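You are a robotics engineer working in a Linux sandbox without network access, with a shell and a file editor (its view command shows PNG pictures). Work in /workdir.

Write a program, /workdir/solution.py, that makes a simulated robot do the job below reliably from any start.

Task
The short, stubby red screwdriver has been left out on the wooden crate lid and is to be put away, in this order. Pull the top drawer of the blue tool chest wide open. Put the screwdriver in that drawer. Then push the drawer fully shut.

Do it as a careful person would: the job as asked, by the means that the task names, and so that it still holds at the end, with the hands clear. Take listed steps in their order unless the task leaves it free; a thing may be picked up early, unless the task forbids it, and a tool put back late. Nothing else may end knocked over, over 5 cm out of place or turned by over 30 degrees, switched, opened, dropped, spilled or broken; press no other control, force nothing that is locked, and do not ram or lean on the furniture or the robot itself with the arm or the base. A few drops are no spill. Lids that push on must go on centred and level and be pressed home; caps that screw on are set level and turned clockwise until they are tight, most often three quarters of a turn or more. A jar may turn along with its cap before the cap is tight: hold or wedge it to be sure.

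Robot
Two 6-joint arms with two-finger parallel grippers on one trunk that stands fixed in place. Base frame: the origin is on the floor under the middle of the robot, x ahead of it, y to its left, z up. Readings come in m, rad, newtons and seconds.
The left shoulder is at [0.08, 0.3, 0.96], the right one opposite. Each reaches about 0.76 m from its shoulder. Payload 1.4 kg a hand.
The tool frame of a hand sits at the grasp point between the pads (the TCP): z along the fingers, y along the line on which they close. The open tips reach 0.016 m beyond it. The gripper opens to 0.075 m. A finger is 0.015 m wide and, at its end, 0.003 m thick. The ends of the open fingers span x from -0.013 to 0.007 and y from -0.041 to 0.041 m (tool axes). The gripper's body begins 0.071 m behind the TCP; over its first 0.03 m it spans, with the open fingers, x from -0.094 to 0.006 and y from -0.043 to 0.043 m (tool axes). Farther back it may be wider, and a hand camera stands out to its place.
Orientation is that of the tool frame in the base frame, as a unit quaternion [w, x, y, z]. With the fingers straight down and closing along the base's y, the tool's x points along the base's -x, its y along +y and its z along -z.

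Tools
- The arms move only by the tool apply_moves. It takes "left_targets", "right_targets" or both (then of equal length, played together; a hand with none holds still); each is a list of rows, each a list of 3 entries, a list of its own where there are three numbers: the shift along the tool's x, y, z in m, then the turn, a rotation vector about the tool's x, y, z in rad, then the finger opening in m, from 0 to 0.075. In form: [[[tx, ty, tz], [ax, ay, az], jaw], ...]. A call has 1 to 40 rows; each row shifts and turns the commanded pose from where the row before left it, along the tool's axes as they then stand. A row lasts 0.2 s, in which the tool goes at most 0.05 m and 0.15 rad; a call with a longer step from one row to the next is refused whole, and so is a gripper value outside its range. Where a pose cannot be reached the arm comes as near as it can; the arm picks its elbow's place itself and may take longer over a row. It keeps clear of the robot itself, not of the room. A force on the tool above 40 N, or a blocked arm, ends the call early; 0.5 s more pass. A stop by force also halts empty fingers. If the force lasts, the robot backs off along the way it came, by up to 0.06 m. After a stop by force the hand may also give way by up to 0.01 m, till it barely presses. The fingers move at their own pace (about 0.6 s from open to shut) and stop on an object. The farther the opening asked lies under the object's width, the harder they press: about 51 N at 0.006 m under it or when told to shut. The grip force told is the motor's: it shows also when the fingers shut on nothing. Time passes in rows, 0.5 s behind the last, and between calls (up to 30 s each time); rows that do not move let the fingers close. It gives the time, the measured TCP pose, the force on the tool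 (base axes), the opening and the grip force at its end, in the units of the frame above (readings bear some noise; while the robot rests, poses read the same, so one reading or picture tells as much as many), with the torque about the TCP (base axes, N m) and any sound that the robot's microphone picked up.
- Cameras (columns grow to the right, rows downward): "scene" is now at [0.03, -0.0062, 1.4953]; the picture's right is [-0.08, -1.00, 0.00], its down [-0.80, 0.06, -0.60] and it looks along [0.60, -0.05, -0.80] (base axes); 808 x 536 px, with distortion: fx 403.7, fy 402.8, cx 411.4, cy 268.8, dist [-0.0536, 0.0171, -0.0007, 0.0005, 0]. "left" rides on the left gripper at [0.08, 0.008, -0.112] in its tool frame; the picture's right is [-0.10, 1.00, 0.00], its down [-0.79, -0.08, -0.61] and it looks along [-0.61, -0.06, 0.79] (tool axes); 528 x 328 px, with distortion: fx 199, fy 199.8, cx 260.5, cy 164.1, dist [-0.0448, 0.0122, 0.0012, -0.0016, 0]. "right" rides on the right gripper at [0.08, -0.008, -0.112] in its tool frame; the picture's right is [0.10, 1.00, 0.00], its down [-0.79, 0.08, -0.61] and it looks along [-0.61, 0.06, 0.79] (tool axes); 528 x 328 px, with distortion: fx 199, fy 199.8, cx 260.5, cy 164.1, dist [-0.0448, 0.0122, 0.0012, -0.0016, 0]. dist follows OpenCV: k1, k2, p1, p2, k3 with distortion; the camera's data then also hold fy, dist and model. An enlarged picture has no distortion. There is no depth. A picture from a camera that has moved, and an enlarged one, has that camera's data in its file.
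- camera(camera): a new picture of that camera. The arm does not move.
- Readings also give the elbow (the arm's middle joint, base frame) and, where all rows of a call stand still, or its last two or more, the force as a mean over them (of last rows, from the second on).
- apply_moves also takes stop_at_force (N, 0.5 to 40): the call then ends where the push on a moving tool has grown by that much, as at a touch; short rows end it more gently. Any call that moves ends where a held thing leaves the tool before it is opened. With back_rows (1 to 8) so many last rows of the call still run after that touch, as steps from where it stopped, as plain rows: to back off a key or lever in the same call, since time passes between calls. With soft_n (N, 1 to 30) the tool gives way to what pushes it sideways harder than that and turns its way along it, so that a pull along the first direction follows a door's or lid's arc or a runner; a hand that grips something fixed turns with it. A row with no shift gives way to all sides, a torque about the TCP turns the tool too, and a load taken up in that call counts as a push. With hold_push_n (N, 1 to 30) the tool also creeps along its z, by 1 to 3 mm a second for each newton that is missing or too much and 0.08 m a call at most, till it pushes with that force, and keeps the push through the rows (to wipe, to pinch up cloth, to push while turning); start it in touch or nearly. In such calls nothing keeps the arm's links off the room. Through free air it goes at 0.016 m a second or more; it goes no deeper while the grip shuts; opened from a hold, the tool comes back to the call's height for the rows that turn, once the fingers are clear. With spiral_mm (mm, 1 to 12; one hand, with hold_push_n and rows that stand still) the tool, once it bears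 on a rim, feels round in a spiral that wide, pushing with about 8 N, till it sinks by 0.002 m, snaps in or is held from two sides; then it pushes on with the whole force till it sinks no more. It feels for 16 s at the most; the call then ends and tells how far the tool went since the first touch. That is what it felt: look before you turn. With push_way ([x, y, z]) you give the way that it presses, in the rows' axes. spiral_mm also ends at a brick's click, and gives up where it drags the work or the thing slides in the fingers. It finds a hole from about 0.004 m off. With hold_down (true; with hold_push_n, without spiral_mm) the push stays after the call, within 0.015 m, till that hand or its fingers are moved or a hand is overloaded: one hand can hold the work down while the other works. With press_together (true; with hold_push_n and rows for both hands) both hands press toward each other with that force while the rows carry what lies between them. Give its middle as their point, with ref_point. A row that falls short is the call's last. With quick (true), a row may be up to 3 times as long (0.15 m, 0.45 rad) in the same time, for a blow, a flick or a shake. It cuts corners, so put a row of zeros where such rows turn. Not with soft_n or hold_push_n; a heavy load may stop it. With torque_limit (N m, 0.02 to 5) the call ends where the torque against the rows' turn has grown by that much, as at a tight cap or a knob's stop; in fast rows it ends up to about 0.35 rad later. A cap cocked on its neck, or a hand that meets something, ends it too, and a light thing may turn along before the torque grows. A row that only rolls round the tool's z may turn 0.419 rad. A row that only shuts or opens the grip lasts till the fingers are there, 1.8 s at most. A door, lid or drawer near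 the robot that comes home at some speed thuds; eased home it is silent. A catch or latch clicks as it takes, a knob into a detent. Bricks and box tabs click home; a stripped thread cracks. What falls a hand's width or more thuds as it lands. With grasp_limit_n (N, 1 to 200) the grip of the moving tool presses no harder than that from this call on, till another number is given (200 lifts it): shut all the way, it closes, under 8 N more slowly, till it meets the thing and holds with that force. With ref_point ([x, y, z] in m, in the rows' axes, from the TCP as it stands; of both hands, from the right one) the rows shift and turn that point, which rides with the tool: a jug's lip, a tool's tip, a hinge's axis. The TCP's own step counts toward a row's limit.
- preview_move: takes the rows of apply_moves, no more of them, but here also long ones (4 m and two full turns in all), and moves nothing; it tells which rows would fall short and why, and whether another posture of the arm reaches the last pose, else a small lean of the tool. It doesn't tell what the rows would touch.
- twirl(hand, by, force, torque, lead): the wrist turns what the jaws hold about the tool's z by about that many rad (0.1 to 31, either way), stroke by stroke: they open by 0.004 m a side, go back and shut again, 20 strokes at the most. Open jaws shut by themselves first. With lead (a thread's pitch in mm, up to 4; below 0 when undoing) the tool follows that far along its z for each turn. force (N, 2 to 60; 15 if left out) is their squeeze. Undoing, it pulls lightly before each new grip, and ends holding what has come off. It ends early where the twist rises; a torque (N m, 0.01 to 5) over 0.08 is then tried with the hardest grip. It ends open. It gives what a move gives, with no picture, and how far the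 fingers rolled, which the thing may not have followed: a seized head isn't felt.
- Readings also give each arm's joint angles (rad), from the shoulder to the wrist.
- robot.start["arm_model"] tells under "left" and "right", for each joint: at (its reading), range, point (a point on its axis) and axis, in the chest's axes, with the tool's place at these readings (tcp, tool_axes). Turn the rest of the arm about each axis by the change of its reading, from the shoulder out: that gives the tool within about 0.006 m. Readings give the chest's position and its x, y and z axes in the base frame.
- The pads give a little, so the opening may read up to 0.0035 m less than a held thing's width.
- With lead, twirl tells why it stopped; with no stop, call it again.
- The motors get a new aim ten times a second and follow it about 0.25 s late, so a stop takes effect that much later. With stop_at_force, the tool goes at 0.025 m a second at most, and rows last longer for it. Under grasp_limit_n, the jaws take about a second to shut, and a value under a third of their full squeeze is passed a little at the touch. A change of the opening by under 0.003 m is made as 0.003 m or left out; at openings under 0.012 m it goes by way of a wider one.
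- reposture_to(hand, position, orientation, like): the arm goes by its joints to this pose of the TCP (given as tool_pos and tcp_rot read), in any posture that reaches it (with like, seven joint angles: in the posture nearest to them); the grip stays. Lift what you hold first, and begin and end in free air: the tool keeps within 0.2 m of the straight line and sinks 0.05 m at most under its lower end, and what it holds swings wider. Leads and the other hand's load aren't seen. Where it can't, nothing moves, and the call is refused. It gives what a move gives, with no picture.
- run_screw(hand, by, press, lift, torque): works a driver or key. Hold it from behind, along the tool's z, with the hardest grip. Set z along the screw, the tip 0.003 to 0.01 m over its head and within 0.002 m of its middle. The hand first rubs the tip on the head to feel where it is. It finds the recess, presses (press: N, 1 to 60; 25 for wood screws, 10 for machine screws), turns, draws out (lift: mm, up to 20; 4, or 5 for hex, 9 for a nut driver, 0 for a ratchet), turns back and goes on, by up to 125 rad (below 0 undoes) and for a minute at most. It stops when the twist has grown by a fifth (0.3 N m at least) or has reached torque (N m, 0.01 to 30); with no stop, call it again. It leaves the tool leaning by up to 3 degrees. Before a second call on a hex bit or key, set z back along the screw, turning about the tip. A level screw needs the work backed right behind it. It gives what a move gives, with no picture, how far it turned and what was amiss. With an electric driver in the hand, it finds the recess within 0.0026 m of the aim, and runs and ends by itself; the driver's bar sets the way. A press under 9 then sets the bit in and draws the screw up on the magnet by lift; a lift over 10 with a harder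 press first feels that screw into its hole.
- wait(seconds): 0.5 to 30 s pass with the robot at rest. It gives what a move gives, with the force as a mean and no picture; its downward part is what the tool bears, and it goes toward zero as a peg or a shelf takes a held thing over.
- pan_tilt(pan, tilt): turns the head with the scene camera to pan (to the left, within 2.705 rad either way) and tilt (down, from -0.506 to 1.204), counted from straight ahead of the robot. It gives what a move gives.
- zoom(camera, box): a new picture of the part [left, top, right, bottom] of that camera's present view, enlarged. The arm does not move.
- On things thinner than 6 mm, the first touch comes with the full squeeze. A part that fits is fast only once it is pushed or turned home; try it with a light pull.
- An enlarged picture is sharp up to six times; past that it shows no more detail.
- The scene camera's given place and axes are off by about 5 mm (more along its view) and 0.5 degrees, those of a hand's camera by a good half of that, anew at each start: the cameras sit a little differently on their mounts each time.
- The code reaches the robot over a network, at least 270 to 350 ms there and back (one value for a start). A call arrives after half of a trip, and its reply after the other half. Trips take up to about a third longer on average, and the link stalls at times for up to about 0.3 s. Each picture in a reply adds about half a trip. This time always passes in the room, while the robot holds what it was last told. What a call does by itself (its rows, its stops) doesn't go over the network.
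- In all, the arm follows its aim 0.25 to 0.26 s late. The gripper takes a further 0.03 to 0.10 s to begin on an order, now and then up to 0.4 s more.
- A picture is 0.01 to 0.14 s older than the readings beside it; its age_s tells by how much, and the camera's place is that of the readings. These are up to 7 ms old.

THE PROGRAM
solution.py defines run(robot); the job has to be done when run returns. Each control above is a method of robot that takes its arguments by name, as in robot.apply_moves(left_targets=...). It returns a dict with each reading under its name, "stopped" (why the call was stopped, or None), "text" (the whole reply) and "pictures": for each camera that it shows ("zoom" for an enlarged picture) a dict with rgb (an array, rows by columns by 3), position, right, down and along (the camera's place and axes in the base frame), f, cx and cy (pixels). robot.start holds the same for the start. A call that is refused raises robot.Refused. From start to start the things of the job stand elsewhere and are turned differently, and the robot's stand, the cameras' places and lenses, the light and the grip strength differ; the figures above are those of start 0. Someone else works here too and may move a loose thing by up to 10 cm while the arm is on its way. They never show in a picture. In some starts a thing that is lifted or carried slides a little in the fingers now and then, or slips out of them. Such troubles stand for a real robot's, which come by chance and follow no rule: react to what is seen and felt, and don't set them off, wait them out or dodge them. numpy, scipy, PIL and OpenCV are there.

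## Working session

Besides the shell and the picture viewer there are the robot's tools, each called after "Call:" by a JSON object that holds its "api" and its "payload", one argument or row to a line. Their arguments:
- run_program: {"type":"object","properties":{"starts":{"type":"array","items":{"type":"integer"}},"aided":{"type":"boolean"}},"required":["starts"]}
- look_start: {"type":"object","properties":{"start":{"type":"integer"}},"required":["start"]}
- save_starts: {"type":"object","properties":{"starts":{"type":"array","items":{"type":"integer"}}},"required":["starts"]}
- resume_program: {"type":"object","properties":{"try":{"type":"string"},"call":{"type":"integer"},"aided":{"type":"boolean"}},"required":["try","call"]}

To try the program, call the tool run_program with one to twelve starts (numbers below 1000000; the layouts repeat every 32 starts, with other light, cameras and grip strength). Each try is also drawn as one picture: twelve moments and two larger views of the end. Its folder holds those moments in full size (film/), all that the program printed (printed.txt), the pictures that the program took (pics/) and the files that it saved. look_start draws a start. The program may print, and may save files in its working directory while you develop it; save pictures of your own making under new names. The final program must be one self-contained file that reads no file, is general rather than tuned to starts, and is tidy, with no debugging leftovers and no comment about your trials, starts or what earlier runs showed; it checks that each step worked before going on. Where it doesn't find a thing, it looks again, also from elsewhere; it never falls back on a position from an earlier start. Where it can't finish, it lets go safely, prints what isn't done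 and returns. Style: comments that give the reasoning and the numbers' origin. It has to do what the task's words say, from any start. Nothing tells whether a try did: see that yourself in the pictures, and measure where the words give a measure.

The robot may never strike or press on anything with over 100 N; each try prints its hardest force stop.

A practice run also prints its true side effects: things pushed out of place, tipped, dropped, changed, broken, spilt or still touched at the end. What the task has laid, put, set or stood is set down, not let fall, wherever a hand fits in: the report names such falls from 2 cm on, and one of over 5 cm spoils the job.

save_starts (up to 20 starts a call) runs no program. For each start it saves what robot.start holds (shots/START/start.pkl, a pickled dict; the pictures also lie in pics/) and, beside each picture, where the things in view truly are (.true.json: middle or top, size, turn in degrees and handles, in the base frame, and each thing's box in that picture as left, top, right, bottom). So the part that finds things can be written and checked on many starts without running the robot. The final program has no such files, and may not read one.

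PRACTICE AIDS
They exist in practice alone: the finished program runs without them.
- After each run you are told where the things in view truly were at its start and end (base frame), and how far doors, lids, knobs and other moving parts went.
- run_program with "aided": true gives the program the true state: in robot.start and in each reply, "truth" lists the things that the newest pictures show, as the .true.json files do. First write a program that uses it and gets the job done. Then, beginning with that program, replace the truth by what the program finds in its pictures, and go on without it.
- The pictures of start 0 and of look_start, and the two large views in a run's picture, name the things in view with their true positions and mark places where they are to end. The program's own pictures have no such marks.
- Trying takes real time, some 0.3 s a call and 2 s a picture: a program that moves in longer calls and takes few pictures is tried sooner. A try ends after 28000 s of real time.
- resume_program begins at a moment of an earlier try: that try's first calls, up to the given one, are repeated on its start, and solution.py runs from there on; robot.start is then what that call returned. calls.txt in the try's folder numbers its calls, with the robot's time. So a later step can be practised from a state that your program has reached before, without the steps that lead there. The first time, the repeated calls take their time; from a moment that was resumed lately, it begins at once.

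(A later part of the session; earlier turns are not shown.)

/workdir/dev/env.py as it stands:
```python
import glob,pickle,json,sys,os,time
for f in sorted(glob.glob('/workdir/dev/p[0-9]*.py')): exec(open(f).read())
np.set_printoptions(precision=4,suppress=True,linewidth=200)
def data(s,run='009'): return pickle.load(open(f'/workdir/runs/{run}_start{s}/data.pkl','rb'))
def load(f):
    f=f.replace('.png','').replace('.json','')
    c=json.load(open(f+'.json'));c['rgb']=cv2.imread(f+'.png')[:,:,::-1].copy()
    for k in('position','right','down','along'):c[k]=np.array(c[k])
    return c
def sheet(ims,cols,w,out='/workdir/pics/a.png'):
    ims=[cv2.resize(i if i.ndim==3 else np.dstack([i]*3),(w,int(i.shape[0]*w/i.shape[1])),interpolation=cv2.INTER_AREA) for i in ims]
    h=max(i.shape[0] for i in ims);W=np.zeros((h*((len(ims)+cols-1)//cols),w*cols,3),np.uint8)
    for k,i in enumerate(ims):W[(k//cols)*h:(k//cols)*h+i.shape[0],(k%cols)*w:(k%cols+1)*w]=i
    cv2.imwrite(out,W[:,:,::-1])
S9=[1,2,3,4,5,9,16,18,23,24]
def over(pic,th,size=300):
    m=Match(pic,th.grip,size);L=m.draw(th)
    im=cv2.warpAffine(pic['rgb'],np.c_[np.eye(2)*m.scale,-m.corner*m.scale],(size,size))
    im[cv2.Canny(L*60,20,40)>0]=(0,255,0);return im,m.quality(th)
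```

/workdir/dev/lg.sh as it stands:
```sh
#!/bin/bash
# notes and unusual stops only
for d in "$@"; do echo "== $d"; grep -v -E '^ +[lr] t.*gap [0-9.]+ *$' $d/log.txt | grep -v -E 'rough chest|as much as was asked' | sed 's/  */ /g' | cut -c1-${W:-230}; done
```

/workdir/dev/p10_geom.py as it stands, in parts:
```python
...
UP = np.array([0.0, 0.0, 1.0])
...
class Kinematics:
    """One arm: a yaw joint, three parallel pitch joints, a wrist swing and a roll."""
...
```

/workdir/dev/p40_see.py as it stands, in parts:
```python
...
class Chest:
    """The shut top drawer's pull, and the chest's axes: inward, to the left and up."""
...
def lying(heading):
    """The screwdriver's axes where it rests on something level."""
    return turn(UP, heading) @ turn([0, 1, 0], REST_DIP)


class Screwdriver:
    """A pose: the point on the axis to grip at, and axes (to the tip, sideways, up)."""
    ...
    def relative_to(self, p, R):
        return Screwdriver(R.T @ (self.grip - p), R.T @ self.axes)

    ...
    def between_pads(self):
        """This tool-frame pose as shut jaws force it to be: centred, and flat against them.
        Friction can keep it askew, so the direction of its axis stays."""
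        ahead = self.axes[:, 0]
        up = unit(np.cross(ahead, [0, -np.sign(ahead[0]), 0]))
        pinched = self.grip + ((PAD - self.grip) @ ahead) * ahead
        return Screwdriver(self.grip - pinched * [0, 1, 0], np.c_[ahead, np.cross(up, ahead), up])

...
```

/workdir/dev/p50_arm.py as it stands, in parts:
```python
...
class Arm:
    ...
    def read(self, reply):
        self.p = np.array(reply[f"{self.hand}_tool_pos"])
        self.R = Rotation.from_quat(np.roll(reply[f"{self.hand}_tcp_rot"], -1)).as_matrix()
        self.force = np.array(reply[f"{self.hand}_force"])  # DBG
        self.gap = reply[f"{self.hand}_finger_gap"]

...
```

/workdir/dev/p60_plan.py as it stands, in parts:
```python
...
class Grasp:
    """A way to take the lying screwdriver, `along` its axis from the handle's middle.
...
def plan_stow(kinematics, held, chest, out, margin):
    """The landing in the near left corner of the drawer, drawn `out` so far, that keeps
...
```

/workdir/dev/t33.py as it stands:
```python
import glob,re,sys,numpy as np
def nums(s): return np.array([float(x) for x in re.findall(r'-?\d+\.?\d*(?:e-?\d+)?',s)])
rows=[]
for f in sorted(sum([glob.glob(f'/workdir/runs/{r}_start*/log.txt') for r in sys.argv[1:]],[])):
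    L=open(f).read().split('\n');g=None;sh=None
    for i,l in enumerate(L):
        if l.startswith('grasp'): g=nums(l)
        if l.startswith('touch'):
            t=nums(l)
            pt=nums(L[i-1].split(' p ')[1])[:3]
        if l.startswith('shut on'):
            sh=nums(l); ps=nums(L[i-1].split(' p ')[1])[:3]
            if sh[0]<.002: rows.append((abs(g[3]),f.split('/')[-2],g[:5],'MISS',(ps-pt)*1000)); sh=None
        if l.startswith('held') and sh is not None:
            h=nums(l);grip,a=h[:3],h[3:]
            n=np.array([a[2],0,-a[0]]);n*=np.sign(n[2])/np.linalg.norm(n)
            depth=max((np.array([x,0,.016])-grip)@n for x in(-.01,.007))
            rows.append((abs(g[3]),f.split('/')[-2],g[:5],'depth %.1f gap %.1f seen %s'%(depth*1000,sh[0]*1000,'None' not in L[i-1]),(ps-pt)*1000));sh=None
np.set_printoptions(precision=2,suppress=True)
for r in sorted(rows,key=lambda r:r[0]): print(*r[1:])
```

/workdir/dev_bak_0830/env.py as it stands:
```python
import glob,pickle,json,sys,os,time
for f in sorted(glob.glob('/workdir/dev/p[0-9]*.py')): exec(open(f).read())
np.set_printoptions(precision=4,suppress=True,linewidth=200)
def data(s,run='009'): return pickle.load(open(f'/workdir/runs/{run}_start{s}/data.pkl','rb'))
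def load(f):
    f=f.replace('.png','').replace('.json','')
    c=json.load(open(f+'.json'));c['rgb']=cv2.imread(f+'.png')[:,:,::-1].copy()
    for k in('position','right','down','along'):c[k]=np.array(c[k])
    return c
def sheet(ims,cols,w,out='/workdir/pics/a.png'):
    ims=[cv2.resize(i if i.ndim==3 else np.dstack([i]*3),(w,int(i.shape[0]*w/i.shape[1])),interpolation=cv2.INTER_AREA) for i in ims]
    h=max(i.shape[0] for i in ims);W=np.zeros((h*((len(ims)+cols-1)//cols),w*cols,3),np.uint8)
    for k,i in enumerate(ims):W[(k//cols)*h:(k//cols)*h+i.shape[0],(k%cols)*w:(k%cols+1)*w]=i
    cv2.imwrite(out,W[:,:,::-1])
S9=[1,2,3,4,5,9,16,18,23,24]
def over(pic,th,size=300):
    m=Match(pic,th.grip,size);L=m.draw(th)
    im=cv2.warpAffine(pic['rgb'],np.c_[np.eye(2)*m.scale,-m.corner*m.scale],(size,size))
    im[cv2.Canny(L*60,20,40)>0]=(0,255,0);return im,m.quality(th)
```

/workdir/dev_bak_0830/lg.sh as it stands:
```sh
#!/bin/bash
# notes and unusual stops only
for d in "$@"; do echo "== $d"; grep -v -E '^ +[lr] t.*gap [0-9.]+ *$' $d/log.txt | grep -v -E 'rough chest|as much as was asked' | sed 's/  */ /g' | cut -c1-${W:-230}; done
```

```bash
cd /workdir; python3 dev/t33.py 019; W=150 dev/lg.sh runs/019_start32 | grep -v -E "^(chest|pinch|grasp|red)"; W=150 dev/lg.sh runs/019_start{38,45,41} | grep -E "==|limit|found|None|stroke|REACH|floor"; grep -h -E "^(floor|stow)" runs/019*/log.txt | sed 's/  */ /g' | cut -c1-140
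```

```text
019_start29 [ 0.  0. 45.  0.  0.] depth 12.8 gap 34.7 seen True [-2.6 -0.3  2.6]
019_start30 [180.   0.  40.   0.   0.] depth 11.1 gap 35.4 seen True [0.3 0.3 5.2]
019_start45 [ 0.  0. 45.  0.  0.] depth 11.0 gap 35.8 seen True [-2.2 -1.7  5.3]
019_start48 [180.     0.    45.     0.     0.06] depth 9.2 gap 5.2 seen False [ 7.5 -0.7  0.4]
019_start53 [ 0. 15. 40.  0.  0.] depth 11.2 gap 38.5 seen True [ 6.4 -1.2  2.6]
019_start41 [180.  30.  45.   5.   0.] depth 16.0 gap 38.6 seen True [5.5 0.4 0.6]
019_start44 [  0. -15.  35.  -5.   0.] depth 10.5 gap 39.6 seen True [ 2.6  8.9 -0.5]
019_start31 [  0.   0.   0. -15.   0.] depth 3.3 gap 34.3 seen True [ 1.   0.1 -3.5]
019_start58 [180.   0.  45.  15.   0.] depth 13.7 gap 33.5 seen True [ 2.4 -0.7 -2. ]
019_start38 [  0.   0.   0. -20.   0.] depth 2.4 gap 34.7 seen True [ 0.3 -0.6 -3.1]
019_start32 [ 0.  0.  0. 25.  0.] depth 3.6 gap 34.7 seen True [-0.4 -0.1 -3.9]
019_start32 [180.   0.   0.  25.   0.] depth 5.8 gap 33.4 seen True [-2.  -0.2 -5.9]
019_start36 [ 0.  0.  0. 30.  0.] depth 2.2 gap 35.2 seen True [ 2.4  0.4 -4.6]
== runs/019_start32
 r t37 p [ 0.8183 -0.4063 0.9169] lag [ 2.7 1.4 -8.1] F [-10.1 1.2 0.2] gap 0.0598 stopped in row 1 (right hand): the force on the tool passed its lim
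drawer 0.3767 0.0278
found scene [0.6698 0.3854 0.8165] -83.9534 r 0.6159
hand sees [0.6722 0.3911 0.8168] [2.4 5.8 0.3] [-82. -8.] 0.8194
touch True [-5.2 1.1 4.8]
hand sees [0.6691 0.3951 0.8169] [-3.1 4. 0.1] [-82. -8.] 0.8456
missing [ 2. 2.9 -4.7]
shut on 0.0347 0.0330
hand sees [0.6432 0.3875 0.8535] [-2.9 -1.2 -0.4] [-77. -8.] 0.8171
held [-0. -0. 0.0136] [-0.985 0.024 0.1711]
stow 0.0029 [ 0.5916 -0.1298 0.8816] [ 0.4843 -0.5213 -0.7026] fall 0.0036 room 0.0600 0.2822
 l t91 p [0.6438 0.3887 0.9542] lag [-101.1 -465.8 59.5] F [0.3 0.7 1.6] gap 0.0000 stopped in row 5 (left hand): the held thing left the tool; the co
found scene [0.6549 0.4134 0.8165] 88.4094 r 0.6057
hand sees [0.6607 0.4281 0.8174] [ 5.8 14.7 0.9] [88. -7.] 0.6595
touch True [-5. 0.8 3.8]
hand sees [0.6587 0.4273 0.8183] [-2. -0.8 0.9] [87. -7.] 0.7797
missing [ 2.9 -1.6 -2.9]
 l t131 p [0.6535 0.4264 0.8332] lag [ 2.7 -2.9 -16.4] F [-9.4 -2. -1.3] gap 0.0494 stopped in row 1 (left hand): the force on the tool passed its lim
shut on 0.0494 0.0330
found scene [0.6587 0.4137 0.8165] 91.1216 r 0.6095
hand sees [0.6619 0.4188 0.8165] [ 3.3 5.1 -0. ] [90. -9.] 0.7747
touch True [-0.6 2.4 5.9]
hand sees [0.6575 0.4218 0.8179] [-4.5 3. 1.4] [90. -8.] 0.7966
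missing [-3.8 0.6 -4.5]
shut on 0.0334 0.0330
hand sees [0.6306 0.4191 0.8586] [-1.5 1.3 -1.6] [92. -8.] 0.8190
held [ 0. -0.0002 0.0113] [ 0.99 -0.0859 0.1115]
stow 0.0051 [ 0.6186 -0.1574 0.8823] [ 0.4334 -0.65 -0.6242] fall 0.0065 room 0.0600 0.1635
hand sees [ 0.5715 -0.0902 0.992 ] [-2. 1.6 -1.4] [26. -1.] 0.7771
held [-0.0009 -0. 0.0104] [ 0.9933 -0.0188 0.1143]
floor True [ 13. -10.3 72.1]
stow -0.0007 [ 0.6249 -0.1604 0.8825] [ 0.4773 -0.647 -0.5947] fall 0.0077 room 0.0600 0.1919
hand sees [ 0.5726 -0.0958 0.9786] [-1.1 1.8 -1.9] [26. -1.] 0.7682
held [-0.0011 -0. 0.01 ] [ 0.9916 -0.0186 0.1277]
floor True [ 9.3 -7.5 39.4]
stow -0.0073 [ 0.5496 -0.197 0.8822] [ 0.5329 -0.5873 -0.6092] fall 0.0078 room 0.1476 0.5598
hand sees [ 0.4975 -0.1374 1.0018] [ 0.1 -0.6 0.5] [-138. -9.] 0.8083
held [-0.0009 -0. 0.01 ] [ 0.9951 -0.0337 0.0929]
floor True [ 0.5 -3.4 15.9]
drawer 0.0009 0.0270
shut check 0.0009 [ 0.1124 -0.2016 -0.2032]
== runs/019_start38
found scene [0.6247 0.4017 0.8165] 95.5757 r 0.5738
floor True [ 3.8 -5.9 14.7]
== runs/019_start45
found scene [0.674 0.3089 0.8165] 8.2973 r 0.6142
found scene [0.688 0.3906 0.8165] -25.1654 r 0.6347
floor True [ 4.2 -6.2 -13.5]
== runs/019_start41
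found scene [0.6678 0.4945 0.8165] 137.8123 r 0.6381
floor True [ 3.2 -2.1 -5.1]
stow 0.0180 [ 0.5662 -0.1282 0.8773] [ 0.3191 -0.6444 -0.695 ] fall 0.0047 room 0.0715 0.1950
floor True [ 4.2 -1.9 2.4]
stow 0.0182 [ 0.6134 -0.0642 0.8814] [ 0.5333 -0.4201 -0.7342] fall 0.0071 room 0.2000 0.3579
floor True [ 1.7 -2.2 6.9]
stow 0.0280 [ 0.533 -0.0203 0.8822] [ 0.3963 -0.297 -0.8687] fall 0.0025 room 0.4043 0.2006
floor True [ 2.6 -2. -6.8]
stow 0.0029 [ 0.5916 -0.1298 0.8816] [ 0.4843 -0.5213 -0.7026] fall 0.0036 room 0.0600 0.2822
stow 0.0051 [ 0.6186 -0.1574 0.8823] [ 0.4334 -0.65 -0.6242] fall 0.0065 room 0.0600 0.1635
floor True [ 13. -10.3 72.1]
stow -0.0007 [ 0.6249 -0.1604 0.8825] [ 0.4773 -0.647 -0.5947] fall 0.0077 room 0.0600 0.1919
floor True [ 9.3 -7.5 39.4]
stow -0.0073 [ 0.5496 -0.197 0.8822] [ 0.5329 -0.5873 -0.6092] fall 0.0078 room 0.1476 0.5598
floor True [ 0.5 -3.4 15.9]
stow 0.0112 [ 0.5891 -0.0942 0.8818] [ 0.7015 -0.2205 -0.6777] fall 0.0036 room 0.0978 0.2810
floor True [ 2.1 -2.7 2. ]
stow 0.0076 [ 0.6158 -0.1457 0.8822] [ 0.5776 -0.5007 -0.6447] fall 0.0048 room 0.0600 0.3900
floor True [ 3.8 -5.9 14.7]
stow 0.0156 [ 0.5663 -0.0409 0.8795] [ 0.4663 -0.2809 -0.8388] fall 0.0088 room 0.2883 0.2000
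stow 0.0188 [ 0.6157 -0.0094 0.8799] [ 0.4373 -0.3714 -0.8191] fall 0.0142 room 0.2318 0.2002
stow 0.0176 [0.586 0.0018 0.8797] [ 0.5019 -0.2317 -0.8333] fall 0.0141 room 0.2870 0.2000
floor True [ 3.2 -2.1 -5.1]
stow 0.0107 [ 0.5947 -0.088 0.8818] [ 0.702 -0.2002 -0.6834] fall 0.0071 room 0.0600 0.2304
stow 0.0103 [ 0.5939 -0.0872 0.8819] [ 0.7073 -0.2173 -0.6727] fall 0.0074 room 0.1168 0.3095
floor True [ 3.9 -2.1 -5.3]
stow 0.0153 [ 0.5387 -0.1697 0.8732] [ 0.1589 -0.8204 -0.5492] fall 0.0012 room 0.0600 0.2557
stow 0.0150 [ 0.5741 -0.1349 0.8906] [ 0.5356 -0.5685 -0.6245] fall 0.0140 room 0.2003 0.4939
floor True [ 4.2 -6.2 -13.5]
stow 0.0095 [ 0.5813 -0.0955 0.8889] [ 0.6493 -0.2683 -0.7116] fall 0.0034 room 0.0600 0.1815
floor True [ 2.8 -1.7 5.9]
stow 0.0272 [ 0.645 -0.058 0.8822] [ 0.7784 -0.02 -0.6275] fall 0.0086 room 0.2000 0.3854
floor True [ 4.9 -4.3 -1.4]
stow 0.0280 [ 0.5319 -0.1486 0.8783] [ 0.3646 -0.6026 -0.7099] fall 0.0069 room 0.2000 0.3364
floor True [ 1.9 -0.9 4.2]
```

```bash
cd /workdir; sed -n '/^stow 0.0051/,/^drawer/p' runs/019_start32/log.txt | sed 's/  */ /g' | cut -c1-130 | head -50; cat > dev/t35.py <<'EOF'
exec(open('/workdir/dev/env.py').read())
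note=lambda *a:0
st=pickle.load(open('/workdir/shots/0/start.pkl','rb'))
K=Kinematics(st,'left')
th=Screwdriver(np.array([.6,.4,.8165]),lying(0))
for x,y in ((.798,-.36),(.798,-.26)):
  for flip in (0,180):
    row=[]
    for lean in (-20,-10,0,10,20,25,30,35,40,45):
        g=Grasp(th,*np.radians([flip,0,lean,0]),0)
        held=th.relative_to(g.p+.002*UP,g.R).between_pads()
        L,m=plan_stow(K,held,Chest(np.array([x,y,.912]),0),.375,0)
        row.append('%3d:%5.1f'%(lean,m*1000))
    print(x,y,flip,' '.join(row),flush=True)
EOF
python3 dev/t35.py
```

```text
stow 0.0051 [ 0.6186 -0.1574 0.8823] [ 0.4334 -0.65 -0.6242] fall 0.0065 room 0.0600 0.1635
 l t183 p [ 0.5688 -0.0848 1.001 ] lag [ 5. -5.5 9.1] F [ 2.7 -2.4 0.4] gap 0.0311 
hand sees [ 0.5715 -0.0902 0.992 ] [-2. 1.6 -1.4] [26. -1.] 0.7771
held [-0.0009 -0. 0.0104] [ 0.9933 -0.0188 0.1143]
 l t187 p [ 0.5966 -0.1303 0.9303] lag [ 7.1 -4.7 5.5] F [-7.9 7. -1.6] gap 0.0311 
 l t188 p [ 0.6105 -0.1441 0.9164] lag [ 6.2 -4.6 8. ] F [-13.1 9.9 -2.9] gap 0.0311 
 l t190 p [ 0.6144 -0.1506 0.9072] lag [ 5.9 -4.7 7.2] F [-11.6 9.1 -1.4] gap 0.0311 
 l t191 p [ 0.6214 -0.1585 0.9067] lag [ 3.1 -3.6 -5.9] F [-13.4 11.3 5.1] gap 0.0310 
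 l t192 p [ 0.6171 -0.1549 0.876 ] lag [ 7.4 -7.2 21.8] F [ 0.3 -0.2 -3.9] gap 0.0311 
 l t193 p [ 0.6206 -0.1586 0.8808] lag [ 3.9 -3.5 14. ] F [-0.3 1.2 -3.5] gap 0.0311 
 l t194 p [ 0.6262 -0.1633 0.9158] lag [ -1.7 1.2 -24. ] F [-0.5 0.3 2.6] gap 0.0310 
 l t195 p [ 0.6316 -0.1677 0.9558] lag [ -7.1 5.6 -67. ] F [-4.5 3.6 5.8] gap 0.0310 
floor True [ 13. -10.3 72.1]
 l t199 p [ 0.5704 -0.0918 0.9936] lag [ 3.4 1.5 16.5] F [ 2. -2.4 -0.4] gap 0.0311 
stow -0.0007 [ 0.6249 -0.1604 0.8825] [ 0.4773 -0.647 -0.5947] fall 0.0077 room 0.0600 0.1919
 l t202 p [ 0.57 -0.0905 0.9872] lag [ 5.2 -2.5 21.1] F [ 1.1 0.9 -0.9] gap 0.0311 
hand sees [ 0.5726 -0.0958 0.9786] [-1.1 1.8 -1.9] [26. -1.] 0.7682
held [-0.0011 -0. 0.01 ] [ 0.9916 -0.0186 0.1277]
 l t206 p [ 0.6024 -0.1326 0.9318] lag [ 5.9 -5.3 3.6] F [-13. 12.1 -2.4] gap 0.0310 
 l t208 p [ 0.6153 -0.1472 0.9177] lag [ 5.5 -5. 4.6] F [-12.6 9.9 -2.3] gap 0.0310 
 l t209 p [ 0.6198 -0.1546 0.9034] lag [ 5.7 -4.1 7.6] F [-12.4 10.9 -2.6] gap 0.0310 
 l t210 p [ 0.6266 -0.161 0.8978] lag [ 3.9 -3.4 3.7] F [0.6 1.2 0.3] gap 0.0310 
 l t211 p [ 0.6247 -0.1603 0.8783] lag [ 5.8 -4.1 20.2] F [-5.1 4.4 2.2] gap 0.0310 
 l t212 p [ 0.6294 -0.1639 0.8969] lag [ 1.1 -0.5 -1.4] F [-0.9 1.3 2.4] gap 0.0310 
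 l t213 p [ 0.6312 -0.1656 0.9139] lag [ -0.7 1.2 -21.4] F [-4. 3.8 1.9] gap 0.0310 
 l t214 p [ 0.6342 -0.1679 0.9233] lag [ -3.7 3.5 -33.8] F [-6.4 5.4 3.2] gap 0.0310 
floor True [ 9.3 -7.5 39.4]
 l t218 p [ 0.5722 -0.0928 0.9924] lag [ 3. -0.2 15.9] F [ 7.3 -5.3 -0.9] gap 0.0310 
stow -0.0073 [ 0.5496 -0.197 0.8822] [ 0.5329 -0.5873 -0.6092] fall 0.0078 room 0.1476 0.5598
 l t229 p [ 0.4933 -0.1024 1.0356] lag [ 1.1 -33.6 -26.6] F [ 0.5 1.2 -1.3] gap 0.0310 
 l t233 p [ 0.4913 -0.1316 1.0073] lag [ 3.1 -4.4 1.7] F [ 1.1 -0.6 1.8] gap 0.0310 
hand sees [ 0.4975 -0.1374 1.0018] [ 0.1 -0.6 0.5] [-138. -9.] 0.8083
held [-0.0009 -0. 0.01 ] [ 0.9951 -0.0337 0.0929]
 l t237 p [ 0.5287 -0.1702 0.9336] lag [ 2.5 -6.5 1.8] F [-7. 5.7 -1.4] gap 0.0310 
 l t238 p [ 0.5376 -0.1855 0.9189] lag [ 3.5 -5.7 1.6] F [-8.8 7.6 -1.7] gap 0.0310 
 l t240 p [ 0.5446 -0.1921 0.9061] lag [ 3. -4.5 1.7] F [-11.6 9.5 -1.5] gap 0.0310 
 l t241 p [ 0.5499 -0.1978 0.8996] lag [ 2.8 -3.7 -4.3] F [-9.5 9. 0.5] gap 0.0310 
 l t242 p [ 0.5501 -0.1979 0.8996] lag [ 2.6 -3.6 -7.3] F [-0.6 1.7 1.7] gap 0.0310 
 l t243 p [ 0.5501 -0.1987 0.8988] lag [ 2.6 -2.8 -9.5] F [-12.8 10.6 0.5] gap 0.0310 
 l t244 p [ 0.5502 -0.199 0.8991] lag [ 2.5 -2.5 -12.8] F [-2.8 2.9 3.2] gap 0.0310 
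 l t245 p [ 0.5501 -0.2004 0.8995] lag [ 2.6 -1.1 -16.2] F [10.9 -7.9 4. ] gap 0.0310 
floor True [ 0.5 -3.4 15.9]
 l t246 p [ 0.5497 -0.1994 0.8982] lag [ 3. -2.1 -5.9] F [-9. 8.9 0. ] gap 0.0310 
 l t248 p [ 0.5499 -0.1995 0.8984] lag [ 2.8 -2. -6.1] F [-5.4 5.6 0.5] gap 0.0420 
 l t252 p [ 0.4938 -0.1377 1.0025] lag [0.6 1.7 6.5] F [ 7. -6.1 1.5] gap 0.0420 
 l t260 p [0.3585 0.4635 0.9521] lag [-0.3 -0.3 -2.1] F [-1.2 -1.4 0.7] gap 0.0420 
red near drawer [ 0.5724 -0.2451 0.8685]
 r t266 p [ 0.7626 -0.4074 0.9094] lag [-1.4 1.5 7.2] F [-14.5 3.5 0.8] gap 0.0274 
 r t267 p [ 0.8005 -0.4083 0.9102] lag [-3.1 2.2 6.4] F [-9. 0.4 -0.3] gap 0.0274 
 r t268 p [ 0.8041 -0.4082 0.9101] lag [-3.7 2.1 6.5] F [-11.5 1.6 1.3] gap 0.0272 
0.798 -0.36 0 -20:  5.7 -10:  6.7   0:  8.5  10:  6.0  20:  7.4  25:  7.8  30:  5.7  35:  7.5  40:  6.7  45:  2.9
0.798 -0.36 180 -20:  5.4 -10:  6.1   0:  6.1  10:  2.6  20:  1.5  25:  2.1  30:  3.7  35:  3.5  40:  3.6  45: -0.7
0.798 -0.26 0 -20: 28.0 -10: 28.0   0: 28.0  10: 28.0  20: 28.0  25: 28.0  30: 25.9  35: 21.5  40: 17.2  45: 18.4
0.798 -0.26 180 -20: 27.5 -10: 28.0   0: 27.0  10: 27.3  20: 25.1  25: 17.7  30: 19.8  35: 16.9  40: 14.2  45: 16.6
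```

```bash
cd /workdir; ls runs/019_start32/film runs/019_start32/pics | tr '\n' ' '; grep -n -E "camera|zoom" runs/019_start32/calls.txt | tail -14 | tr '\n' ';'
```

```text
runs/019_start32/film: 00_0s.png 01_20s.png 02_46s.png 03_59s.png 04_78s.png 05_102s.png 06_121s.png 07_145s.png 08_172s.png 09_206s.png 10_260s.png 11_287s.png  runs/019_start32/pics: 000_left.json 000_left.png 000_right.json 000_right.png 000_scene.json 000_scene.png 005_scene.json 005_scene.png 006_zoom.json 006_zoom.png 046_scene.json 046_scene.png 047_zoom.json 047_zoom.png 050_left.json 050_left.png 051_zoom.json 051_zoom.png 063_left.json 063_left.png 064_zoom.json 064_zoom.png 069_left.json 069_left.png 070_zoom.json 070_zoom.png 074_left.json 074_left.png 078_scene.json 078_scene.png 081_scene.json 081_scene.png 082_zoom.json 082_zoom.png 085_left.json 085_left.png 086_zoom.json 086_zoom.png 097_left.json 097_left.png 099_zoom.json 099_zoom.png 109_scene.json 109_scene.png 110_zoom.json 110_zoom.png 113_left.json 113_left.png 114_zoom.json 114_zoom.png 125_left.json 125_left.png 126_zoom.json 126_zoom.png 131_left.json 131_left.png 132_zoom.json 132_zoom.png 135_left.json 135_left.png 136_zoom.json 136_zoom.png 148_left.json 148_left.png 149_zoom.json 149_zoom.png 164_left.json 164_left.png 165_zoom.json 165_zoom.png 178_left.json 178_left.png 193_scene.json 193_scene.png 194_zoom.json 194_zoom.png 94:94 154.0 s zoom;104:104 165.3 s camera;105:105 165.8 s zoom;109:109 172.2 s camera;110:110 172.6 s zoom;112:112 183.2 s camera;113:113 183.6 s zoom;124:124 202.4 s camera;125:125 202.9 s zoom;137:137 233.2 s camera;138:138 233.6 s zoom;150:150 251.8 s camera;163:163 285.9 s camera;164:164 286.9 s zoom;
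```

```bash
cd /workdir; ls; ls dev; cat dev/build.sh; wc -l dev/p*.py
```

```text
dev
dev_bak_0830
pics
runs
shots
solution.py
start0
build.sh
cam.py
env.py
kin.py
lg.sh
mont.py
p00_head.py
p05_const.py
p10_geom.py
p20_shape.py
p30_cam.py
p40_see.py
p50_arm.py
p60_plan.py
p65_dbg.py
p70_job.py
t1.py
t10.py
t11.py
t12.py
t13.py
t14.py
t15.py
t16.py
t17.py
t18.py
t19.py
t2.py
t20.py
t21.py
t22.py
t23.py
t24.py
t25.py
t26.py
t27.py
t28.py
t29.py
t3.py
t30.py
t31.py
t32.py
t33.py
t34.py
t35.py
t4.py
t5.py
t6.py
t7.py
t8.py
t9.py
u.py
vs.py
x_batten.py
x_drag.py
x_far.py
x_regrasp.py
#!/bin/bash
# build.sh [final]
cd /workdir
if [ "$1" = final ]; then cat $(ls dev/p[0-9]*.py | grep -v dbg) | grep -v '# DBG$' > solution.py
else cat dev/p[0-9]*.py > solution.py; fi
python3 -c "import ast;ast.parse(open('/workdir/solution.py').read())" && wc -l solution.py
   21 dev/p00_head.py
   42 dev/p05_const.py
  107 dev/p10_geom.py
   50 dev/p20_shape.py
   41 dev/p30_cam.py
  243 dev/p40_see.py
  114 dev/p50_arm.py
  171 dev/p60_plan.py
   16 dev/p65_dbg.py
  377 dev/p70_job.py
 1182 total
```

```bash
cd /workdir; cat dev/p00_head.py dev/p05_const.py dev/p10_geom.py dev/p50_arm.py
```

```text
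"""Put the stubby screwdriver away in the top drawer of the tool chest.

The head camera finds the chest by its bright pulls. The right hand pinches the top pull,
draws the drawer to its stop and keeps hold of it. The left hand takes the screwdriver
from the crate lid, lays it in the drawer and withdraws; the right hand then pushes the
drawer home and lets go.

The arms are soft and their readings are some millimetres off. So every pose is first
found in a picture, and the last centimetre is felt for. Each step is checked by the
fingers' gap, by the way travelled or by a picture, and is repeated if it didn't work.
Lengths are in m and angles in rad, in the base frame, unless a comment says otherwise.
"""

from contextlib import suppress
from itertools import product

import cv2
import numpy as np
from scipy.optimize import least_squares, minimize
from scipy.spatial.transform import Rotation

# ---------------------------------------------------------------- the things' sizes (m)

# Tool chest, measured on enlarged pictures and by touch. Each pull is an angle strip
# with a lip that hangs down; "the pull" below is the middle of the top lip's front.
PULL_HEIGHT = 0.912     # above the floor
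PULL_LENGTH = 0.585
LIP_HEIGHT = 0.022
PULL_SPACING = 0.093    # from one drawer to the next
FACE_BEHIND = 0.028     # from the pull to the drawer's face
TRAVEL = 0.375          # from shut to the runners' stop
INSIDE_FRONT = 0.047    # from the pull to the drawer's inside
INSIDE_HALF_WIDTH = 0.304
DRAWER_FLOOR, SIDE_TOP, FRONT_TOP = 0.852, 0.916, 0.928

# Crate lid: the height of its panel, and of the battens that frame it over that.
PANEL, BATTEN = 0.800, 0.018

# Screwdriver: rings as (distance from the butt, half width, colour up to the next ring).
RED, BLACK, STEEL = 1, 2, 3
PROFILE = [(0.000, 0.0040, RED), (0.003, 0.0125, RED), (0.007, 0.0158, RED),
           (0.0085, 0.0167, BLACK), (0.022, 0.0165, BLACK), (0.029, 0.0157, BLACK),
           (0.040, 0.0128, RED), (0.044, 0.0122, RED), (0.048, 0.0137, RED),
           (0.050, 0.0127, RED), (0.053, 0.0030, STEEL), (0.080, 0.0027, BLACK),
           (0.095, 0.0013, BLACK)]
GRIP_AT = 0.021         # the middle of the handle's thick part, from the butt
AXIS_HEIGHT = 0.0165    # of its axis over what it lies on
REST_DIP = np.radians(7)  # it lies on its taper, with the tip down
# What a fit to a picture keeps as it was guessed: height and slope, the range, or nothing.
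LYING, HELD, FREE = "lying", "held", "free"

# The hand.
WIDE = 0.075            # the gripper's full opening
RELEASE = 0.044         # frees the 33 mm handle without spreading far
PAD = np.array([-0.002, 0.0, 0.007])  # on the handle's axis: the tips reach 9 mm past it
HOVER = 0.06            # from here the hand's camera sees the whole screwdriver
CREEP = 0.003           # one step when feeling; about 1 N downward on these soft joints
STROKE = 0.055          # of a finger on the handle, which rolls half as far
ENTRY = 0.15            # the straight way into the drawer
# Heights that a travelling hand keeps above. The clutter on the lid is up to 45 mm high,
# and an outstretched hand can hang 40 mm below its command.
OVER_LID, OVER_RIM = PANEL + 0.085, FRONT_TOP + 0.045
ALL_WAYS = np.radians(np.arange(0, 360, 15))
# ---------------------------------------------------------------- geometry

UP = np.array([0.0, 0.0, 1.0])


def unit(v):
    v = np.asarray(v, float)
    return v / np.linalg.norm(v)


def turn(axis, angle):
    return Rotation.from_rotvec(unit(axis) * angle).as_matrix()


def level(heading):
    """The level unit vector with this heading."""
    return np.array([np.cos(heading), np.sin(heading), 0.0])


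def wrap(angle):
    return (angle + np.pi) % (2 * np.pi) - np.pi


def angle_between(R0, R1):
    return np.linalg.norm(Rotation.from_matrix(R0.T @ R1).as_rotvec())


def descend(cost, start, step, **options):
    """A local minimum of a cost that has no useful gradient."""
    simplex = start + step * np.eye(len(start) + 1, len(start), -1)
    return minimize(cost, start, method="Nelder-Mead",
                    options={"initial_simplex": simplex, "maxfev": 350, **options})


def aim(heading, pitch, roll=0.0):
    """Tool axes with the fingers along a heading, pitched below level and rolled.

    With no roll the jaws close level and the camera hangs below the hand.
    """
    ahead = np.array([[0, 0, 1], [0, 1, 0], [-1, 0, 0]], float)
    return turn(UP, heading) @ turn([0, 1, 0], pitch) @ ahead @ turn(UP, roll)


class Kinematics:
    """One arm: a yaw joint, three parallel pitch joints, a wrist swing and a roll."""

    def __init__(self, start, hand):
        model = start["arm_model"][hand]
        self.used = [i for i, a in enumerate(model["axis"]) if np.linalg.norm(a) > 0.5]
        origin, axes = np.array(start["chest position"]), np.array(start["chest axes"]).T
        self.at = np.array(model["at"])[self.used]
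        self.range = np.array(model["range"])[self.used]
        self.points = np.array(model["point"])[self.used] @ axes.T + origin
        self.axes = np.array([unit(model["axis"][i]) for i in self.used]) @ axes.T
        self.tcp = axes @ np.array(model["tcp"]) + origin
        self.tool = Rotation.from_matrix(axes @ np.array(model["tool_axes"]).T).as_matrix()
        # The link lengths are read off a posture that lies flat in the x-z plane.
        self.flat = np.array([0.0, *self.at[1:4], np.pi / 2, 0.0])
        p, R, points, axes = self.chain(self.flat)
        self.base, shoulder, elbow, wrist = points[:4]
        centre = points[5] + axes[5] * ((points[4] - points[5]) @ axes[5])
        self.centre_in_tool = R.T @ (centre - p)
        self.shoulder = shoulder - self.base
        links = np.array([elbow - shoulder, wrist - elbow, R[:, 2] * ((centre - wrist) @ R[:, 2])])
        self.lengths = np.linalg.norm(links, axis=1)
        self.slopes = np.arctan2(-links[:, 2], links[:, 0])
        self.signs = np.sign([axes[0][2], axes[4] @ R[:, 0], axes[5] @ R[:, 2]])

    def chain(self, q):
        R, shift, points, axes = np.eye(3), np.zeros(3), [], []
        for point, axis, change in zip(self.points, self.axes, q - self.at):
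            points.append(R @ point + shift)
            axes.append(R @ axis)
            step = turn(axis, change)
            shift = shift + R @ (point - step @ point)
            R = R @ step
        return R @ self.tcp + shift, R @ self.tool, np.array(points), np.array(axes)

    def forward(self, q):
        return self.chain(q)[:2]

    def inverse(self, p, R):
        """Joint angles (elbow up) for a pose, and the room left to the nearest limit.

        The room is in rad; 1 cm of unused arm's length counts as 0.1 rad.
        """
        centre = p + R @ self.centre_in_tool - self.base
        heading = np.arctan2(centre[1], centre[0])
        out = level(heading)
        side = np.array([-out[1], out[0], 0.0])
        swing = np.arcsin(np.clip(R[:, 2] @ side, -1, 1))
        slope = np.arctan2(-R[2, 2], R[:, 2] @ out)
        upper, fore, last = self.lengths
        x = centre @ out - self.shoulder[0] - last * np.cos(slope)
        z = centre[2] - self.shoulder[2] + last * np.sin(slope)
        span = np.hypot(x, z)
        bend = np.arccos(np.clip((span**2 - upper**2 - fore**2) / (2 * upper * fore), -1, 1))
        first = np.arctan2(-z, x) - np.arctan2(fore * np.sin(bend), upper + fore * np.cos(bend))
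        hinge = -np.sin(slope) * out - np.cos(slope) * UP
        roll = np.arctan2(-(R[:, 1] @ hinge), R[:, 0] @ hinge)
        changes = np.array([first, first + bend, slope]) - self.slopes
        q = self.flat + [self.signs[0] * heading, changes[0], changes[1] - changes[0],
                         wrap(changes[2] - changes[1]), -self.signs[1] * swing,
                         self.signs[2] * roll]
        room = min((q - self.range[:, 0]).min(), (self.range[:, 1] - q).min(),
                   10 * (upper + fore - span))
        return q, room


# ---------------------------------------------------------------- moving

class Arm:
    """Moves one arm. Rows count from the commanded pose, so that is kept here beside
    the measured one (p, R), which trails it by up to a centimetre."""

    def __init__(self, robot, hand):
        self.robot, self.hand = robot, hand
        self.kinematics = Kinematics(robot.start, hand)
        self.read(robot.start)
        self.command, self.jaw = (self.p, self.R), WIDE
        self.load = np.zeros((0, 3))  # the outline of what it last held, in the tool frame

    def read(self, reply):
        self.p = np.array(reply[f"{self.hand}_tool_pos"])
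        self.R = Rotation.from_quat(np.roll(reply[f"{self.hand}_tcp_rot"], -1)).as_matrix()
        self.force = np.array(reply[f"{self.hand}_force"])  # DBG
        self.gap = reply[f"{self.hand}_finger_gap"]

    def holding(self):
        return self.jaw == 0 and self.gap > 0.002

    def play(self, poses, step=0.03, **options):
        """Run straight from pose to pose, in rows of at most this step and 0.12 rad.
        False if the robot cut the move short."""
        rows, (p, R) = [], self.command
        for goal, axes in poses:
            spin = Rotation.from_matrix(R.T @ axes).as_rotvec()
            count = int(max(np.linalg.norm(goal - p) / step, np.linalg.norm(spin) / 0.12)) + 1
            for _ in range(count):
                shift = R.T @ (goal - p) / count
                rows.append([shift.tolist(), (spin / count).tolist(), self.jaw])
                R = R @ Rotation.from_rotvec(spin / count).as_matrix()
            p, R = goal, axes
        for first in range(0, len(rows), 40):
            reply = self.robot.apply_moves(**{f"{self.hand}_targets": rows[first:first + 40]},
                                           **options)
            self.read(reply)
            trace(self, p, reply)  # DBG
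            if reply["stopped"] or "out of reach" in reply["text"]:
                # The command is then set back to where the tool got.
                self.command = self.p, R if angle_between(R, self.R) < 0.04 else self.R
                return False
        self.command = p, R
        return True

    def shift(self, by, **options):
        return self.play([(self.command[0] + by, self.command[1])], **options)

    def set_jaws(self, opening):
        self.jaw = float(opening)
        self.play([self.command] * 4)  # they take 0.6 s and may start 0.5 s late

    def travel(self, p, R, floor=0.0):
        """Go to a pose by turning the joints evenly, which can't leave their ranges. On
        the way the shoulder lifts the hand and its load till they clear the floor given.

        With the elbow almost straight, friction alone can read as a force that stops the
        move. So it is taken up once more, slowly, unless the load was lost.
        """
        outline = hand_outline(self.jaw)
        if self.holding():
            outline = np.vstack([outline, self.load])
        for step in (0.03, 0.01):
            first, last = (self.kinematics.inverse(*pose)[0] for pose in (self.command, (p, R)))
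            poses = []
            for q in np.linspace(first, last, int(abs(last - first).max() / 0.06) + 2):
                pose = self.kinematics.forward(q)
                while lowest(outline, *pose) < floor and q[1] > first[1] - 1:
                    q[1] -= 0.01
                    pose = self.kinematics.forward(q)
                poses.append(pose)
            if self.play(poses + [(p, R)], step):
                return True
            if self.jaw == 0 and not self.holding():
                break
        return False

    def step_to(self, p):
        """Add to the command what is missing to this place. While the hand keeps moving
        the same way its lag stays the same, and it arrives within a millimetre or two."""
        self.shift(p - self.p, step=0.01)

    def feel(self, way, limit, steps, **options):
        """Creep one way, at most to the level of a limit. True if something stopped the hand.

        Friction hides a light touch in the force readings, but the soft joints show it:
        so many steps then bring less than one.
        """
        left = [(limit - self.p) @ way]
        while left[-1] > 0:
            self.shift(CREEP * way, **options)
            left.append((limit - self.p) @ way)
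            if len(left) > steps and left[-steps - 1] - left[-1] < CREEP:
                return True
        return False

    def feel_down(self, expected):
        """Downward a step adds only 1 N, and a joint that turns back can cost two."""
        return self.feel(-UP, expected - 0.035 * UP, 4)

    def feel_along(self, way, expected):
        """Along the arm a step adds 6 N or more, so the touch has to end sooner."""
        return self.feel(way, expected + 0.03 * way, 2, stop_at_force=14)

    def rise(self, height):
        """Lift a hand that presses lightly on something off it, by about this much."""
        target = self.p[2] + height - CREEP / 2
        self.shift(3 * CREEP * UP)
        for _ in range(8):
            if self.p[2] < target:
                self.shift(CREEP * UP)
```

```bash
cd /workdir; cat dev/p60_plan.py
```

```text
# ---------------------------------------------------------------- planning

def plan_pinch(kinematics, chest):
    """Where along the pull, and with which tool axes, one hand can follow the whole stroke.

    The jaws close upright on the strip. Nearly level fingers and a place near the middle
    are preferred; the arm must stretch for the shut drawer and fold for the open one.
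    """
    options = []
    for aside, heading, pitch in product(np.arange(-0.24, 0.25, 0.02), np.radians([0, 10, 20]),
                                         np.radians(np.arange(4, 25, 4))):
        p = chest.pull + aside * chest.left + 0.004 * UP  # pitched tips lie below the TCP
        R = aim(chest.heading + heading, pitch, -np.pi / 2)
        room = min(kinematics.inverse(p - out * chest.inward, R)[1]
                   for out in np.linspace(-0.025, TRAVEL + 0.015, 6))
        cost = pitch + 0.4 * heading + 0.6 * abs(aside + 0.05) + 7 * max(0, 0.08 - room)
        options.append((cost, p, R))
    return min(options, key=lambda option: option[0])[1:]


class Grasp:
    """A way to take the lying screwdriver, `along` its axis from the handle's middle.

    The jaws may be `skew` to the axis, and the hand may lean and tilt to reach farther.
    `p` is the TCP once shut, `touch` where the open tips meet the lid, and `back` the way
    out, which keeps the screwdriver between the fingers.
    """

    def __init__(self, thing, flip, skew, lean, tilt, along):
        self.choice = flip, skew, lean, tilt, along
        heading = thing.heading + flip + skew
        self.R = across(heading, lean, tilt)
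        self.width = 2 * np.interp(GRIP_AT + along, *np.array(PROFILE)[:, :2].T)
        self.gap = min(WIDE, self.width + 0.023 + 0.022 * abs(skew) + 0.012 * abs(tilt))
        self.surface = thing.grip[2] - AXIS_HEIGHT
        normal = turn(level(heading), tilt) @ UP
        self.back = unit(normal - self.R[:, 2])
        p = thing.grip + along * thing.axes[:, 0] - self.R @ PAD
        sunk = self.surface + 0.001 - lowest(finger_tips(self.width), p, self.R)
        self.p = p + max(sunk, 0) * normal / normal[2]
        self.touch = self.p + (self.surface - lowest(finger_tips(self.gap), self.p, self.R)) * UP
        self.hover = self.touch + HOVER * self.back


def plan_grasp(kinematics, thing, missed, present=None):
    """The plainest grasp within reach, or None. It shuns the tool axes with which the
    screwdriver was missed before, and keeps near the present ones if they are given.

    Costs are in degrees of tilt, which is what most weakens the hold. Skew and a far lean
    also move the handle toward the end of a pad, where shutting would squeeze it out.
    """
    outline = hand_outline(0.06)
    body = outline[outline[:, 2] < -0.03]
    options = []
    # By the handle from either end, or by the shaft from its tip. Past a lean of 50 degrees
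    # the camera would touch the lid.
    for along, flip, least_lean, limit in ((0, 0, -30, 30), (0, 180, -30, 30),
                                           (0.05, 180, 20, 40), (0.06, 180, 20, 40)):
        for skew, lean, tilt in product(range(-30, 31, 15), range(least_lean, 51, 5),
                                        range(-30, 31, 5)):
            if abs(tilt) + abs(skew) / 2 + max(lean - 20, 0) / 3 <= limit:
                cost = abs(tilt) + 0.3 * abs(lean) + 0.45 * abs(skew) + 700 * along + flip / 30
                options.append((cost, np.radians([flip, skew, lean, tilt]), along))
    best, found = np.inf, None
    for cost, angles, along in sorted(options, key=lambda option: option[0]):
        if cost >= best:
            break
        grasp = Grasp(thing, *angles, along)
        room = kinematics.inverse(grasp.touch, grasp.R)[1]
        if room < 0.01:
            continue
        room = min(room, kinematics.inverse(grasp.hover, grasp.R)[1] + 0.03)
        clear = lowest(body, grasp.touch, grasp.R) - grasp.surface  # best well over a batten
        cost += 400 * max(0, 0.08 - room) + 1500 * max(0, BATTEN + 0.016 - clear)
        cost += 25 * sum(angle_between(R, grasp.R) < 0.35 for R in missed)
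        if present is not None:
            cost += 15 * angle_between(present, grasp.R)
        if room > 0.01 and clear > BATTEN - 0.003 and cost < best:
            best, found = cost, grasp
    return found


class Stroke:
    """A way to draw the screwdriver nearer: the back of a finger, laid on the handle with
    its tip `beyond` the top, rolls or drags it along.

    On its side the hand has no camera hanging below it, so it can be held flat and reaches
    5 cm farther than in any grasp. The jaws' gap keeps its body above the battens.
    """

    gap = 0.018

    def __init__(self, thing, shoulder, pitch, beyond):
        self.back = unit((shoulder - thing.grip) * [1, 1, 0])
        self.R = aim(np.arctan2(-self.back[1], -self.back[0]), pitch, np.pi / 2)
        tip = finger_tips(self.gap)[::2].mean(0)
        self.touch = thing.grip + AXIS_HEIGHT * UP - beyond * self.back - self.R @ tip
        self.hover = self.touch + 0.05 * UP + 0.04 * self.back
        # The handle slopes down to the tip, so tip first it can't be dragged, only rolled.
        ahead, side, _ = thing.axes.T @ self.back
        self.way = self.back if ahead < 0 else np.copysign(1, side) * thing.axes[:, 1]


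def plan_stroke(kinematics, thing):
    """The best stroke within reach, or None. The finger's back tapers by 20 degrees, so it
    takes a steeper hand than that to bear on the handle's far side. The tip stays within
    the handle's 16 mm, and so off whatever stands behind it."""
    for beyond, pitch in ((0.012, 40), (0.012, 35), (0.012, 30), (0.012, 25), (0.006, 25),
                          (0.006, 20), (0, 20), (0, 15)):
        stroke = Stroke(thing, kinematics.base, np.radians(pitch), beyond)
        if kinematics.inverse(stroke.touch, stroke.R)[1] > 0.03:
            note("stroke", pitch, beyond)  # DBG
            return stroke
    return None


class Landing:
    """A tool pose that lays the held screwdriver on a surface, its handle over a place.

    `dip` and `tilt` turn it from the way it rests; it then has `fall` left to settle by.
    """

    def __init__(self, held, place, heading, dip=0.0, tilt=0.0):
        self.R = (turn(UP, heading) @ turn([1, 0, 0], tilt) @ turn([0, 1, 0], REST_DIP + dip)
                  @ held.axes.T)
        self.p = place - self.R @ held.grip
        bearing = np.vstack([held.rings().reshape(-1, 3), finger_tips(RELEASE)])
        rise = place[2] - lowest(bearing, self.p, self.R)
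        self.p = self.p + rise * UP
        self.fall = rise - AXIS_HEIGHT
        self.back = unit(0.6 * UP - self.R[:, 2])


def plan_stow(kinematics, held, chest, out, margin):
    """The landing in the near left corner of the drawer, drawn `out` so far, that keeps
    the hand farthest from the rim and a margin inside it. Gives it with that distance,
    less what else is amiss.

    The corner may be at the end of the arm's reach, where only a hand that is tilted
    well over gets to the floor. So all five freedoms are searched.
    """
    corner = chest.pull + chest.axes @ [INSIDE_FRONT - out + margin, INSIDE_HALF_WIDTH - margin, 0]
    corner[2] = DRAWER_FLOOR
    outline = np.vstack([hand_outline(RELEASE), held.rings()[:, ::4].reshape(-1, 3)])

    def landing(v):
        return Landing(held, corner + 0.1 * (v[0] * chest.inward - v[1] * chest.left), *v[2:])

    def merit(v):
        pose, clear, room = landing(v), np.inf, np.inf
        points = outline @ pose.R.T
        for back in np.linspace(0, ENTRY, 4):  # on the way in as well
            p = pose.p + back * pose.back
            x, y, z = ((points + p - corner) @ chest.axes).T + [[0], [0], [DRAWER_FLOOR]]
            clear = min(clear, np.maximum(z - FRONT_TOP, x).min(),
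                        np.maximum(z - SIDE_TOP, -y).min())
            room = min(room, kinematics.inverse(p, pose.R)[1])
        return (min(clear, 0.028) - 0.5 * max(0, 0.06 - room) - 0.03 * max(0, 0.2 - room)
                - 1.5 * max(0, pose.fall - 0.008)
                - 0.1 * max(0, abs(v[4]) - 0.95) - 0.1 * max(0, abs(v[3]) - 0.35))

    def cost(v):  # among equals, the most upright
        return 0.003 * (v[3]**2 + v[4]**2) - merit(v)

    seeds = sorted((np.array([*place, heading, 0, tilt]) for place, heading, tilt in product(
        [(0.7, 0.7), (1.2, 0.5), (0.6, 1.3)], np.radians(np.arange(0, 360, 30)),
        (-0.8, -0.4, 0, 0.4, 0.8))), key=cost)
    best = min((descend(cost, v, 0.2) for v in seeds[:12]), key=lambda result: result.fun).x
    return landing(best), merit(best)
```

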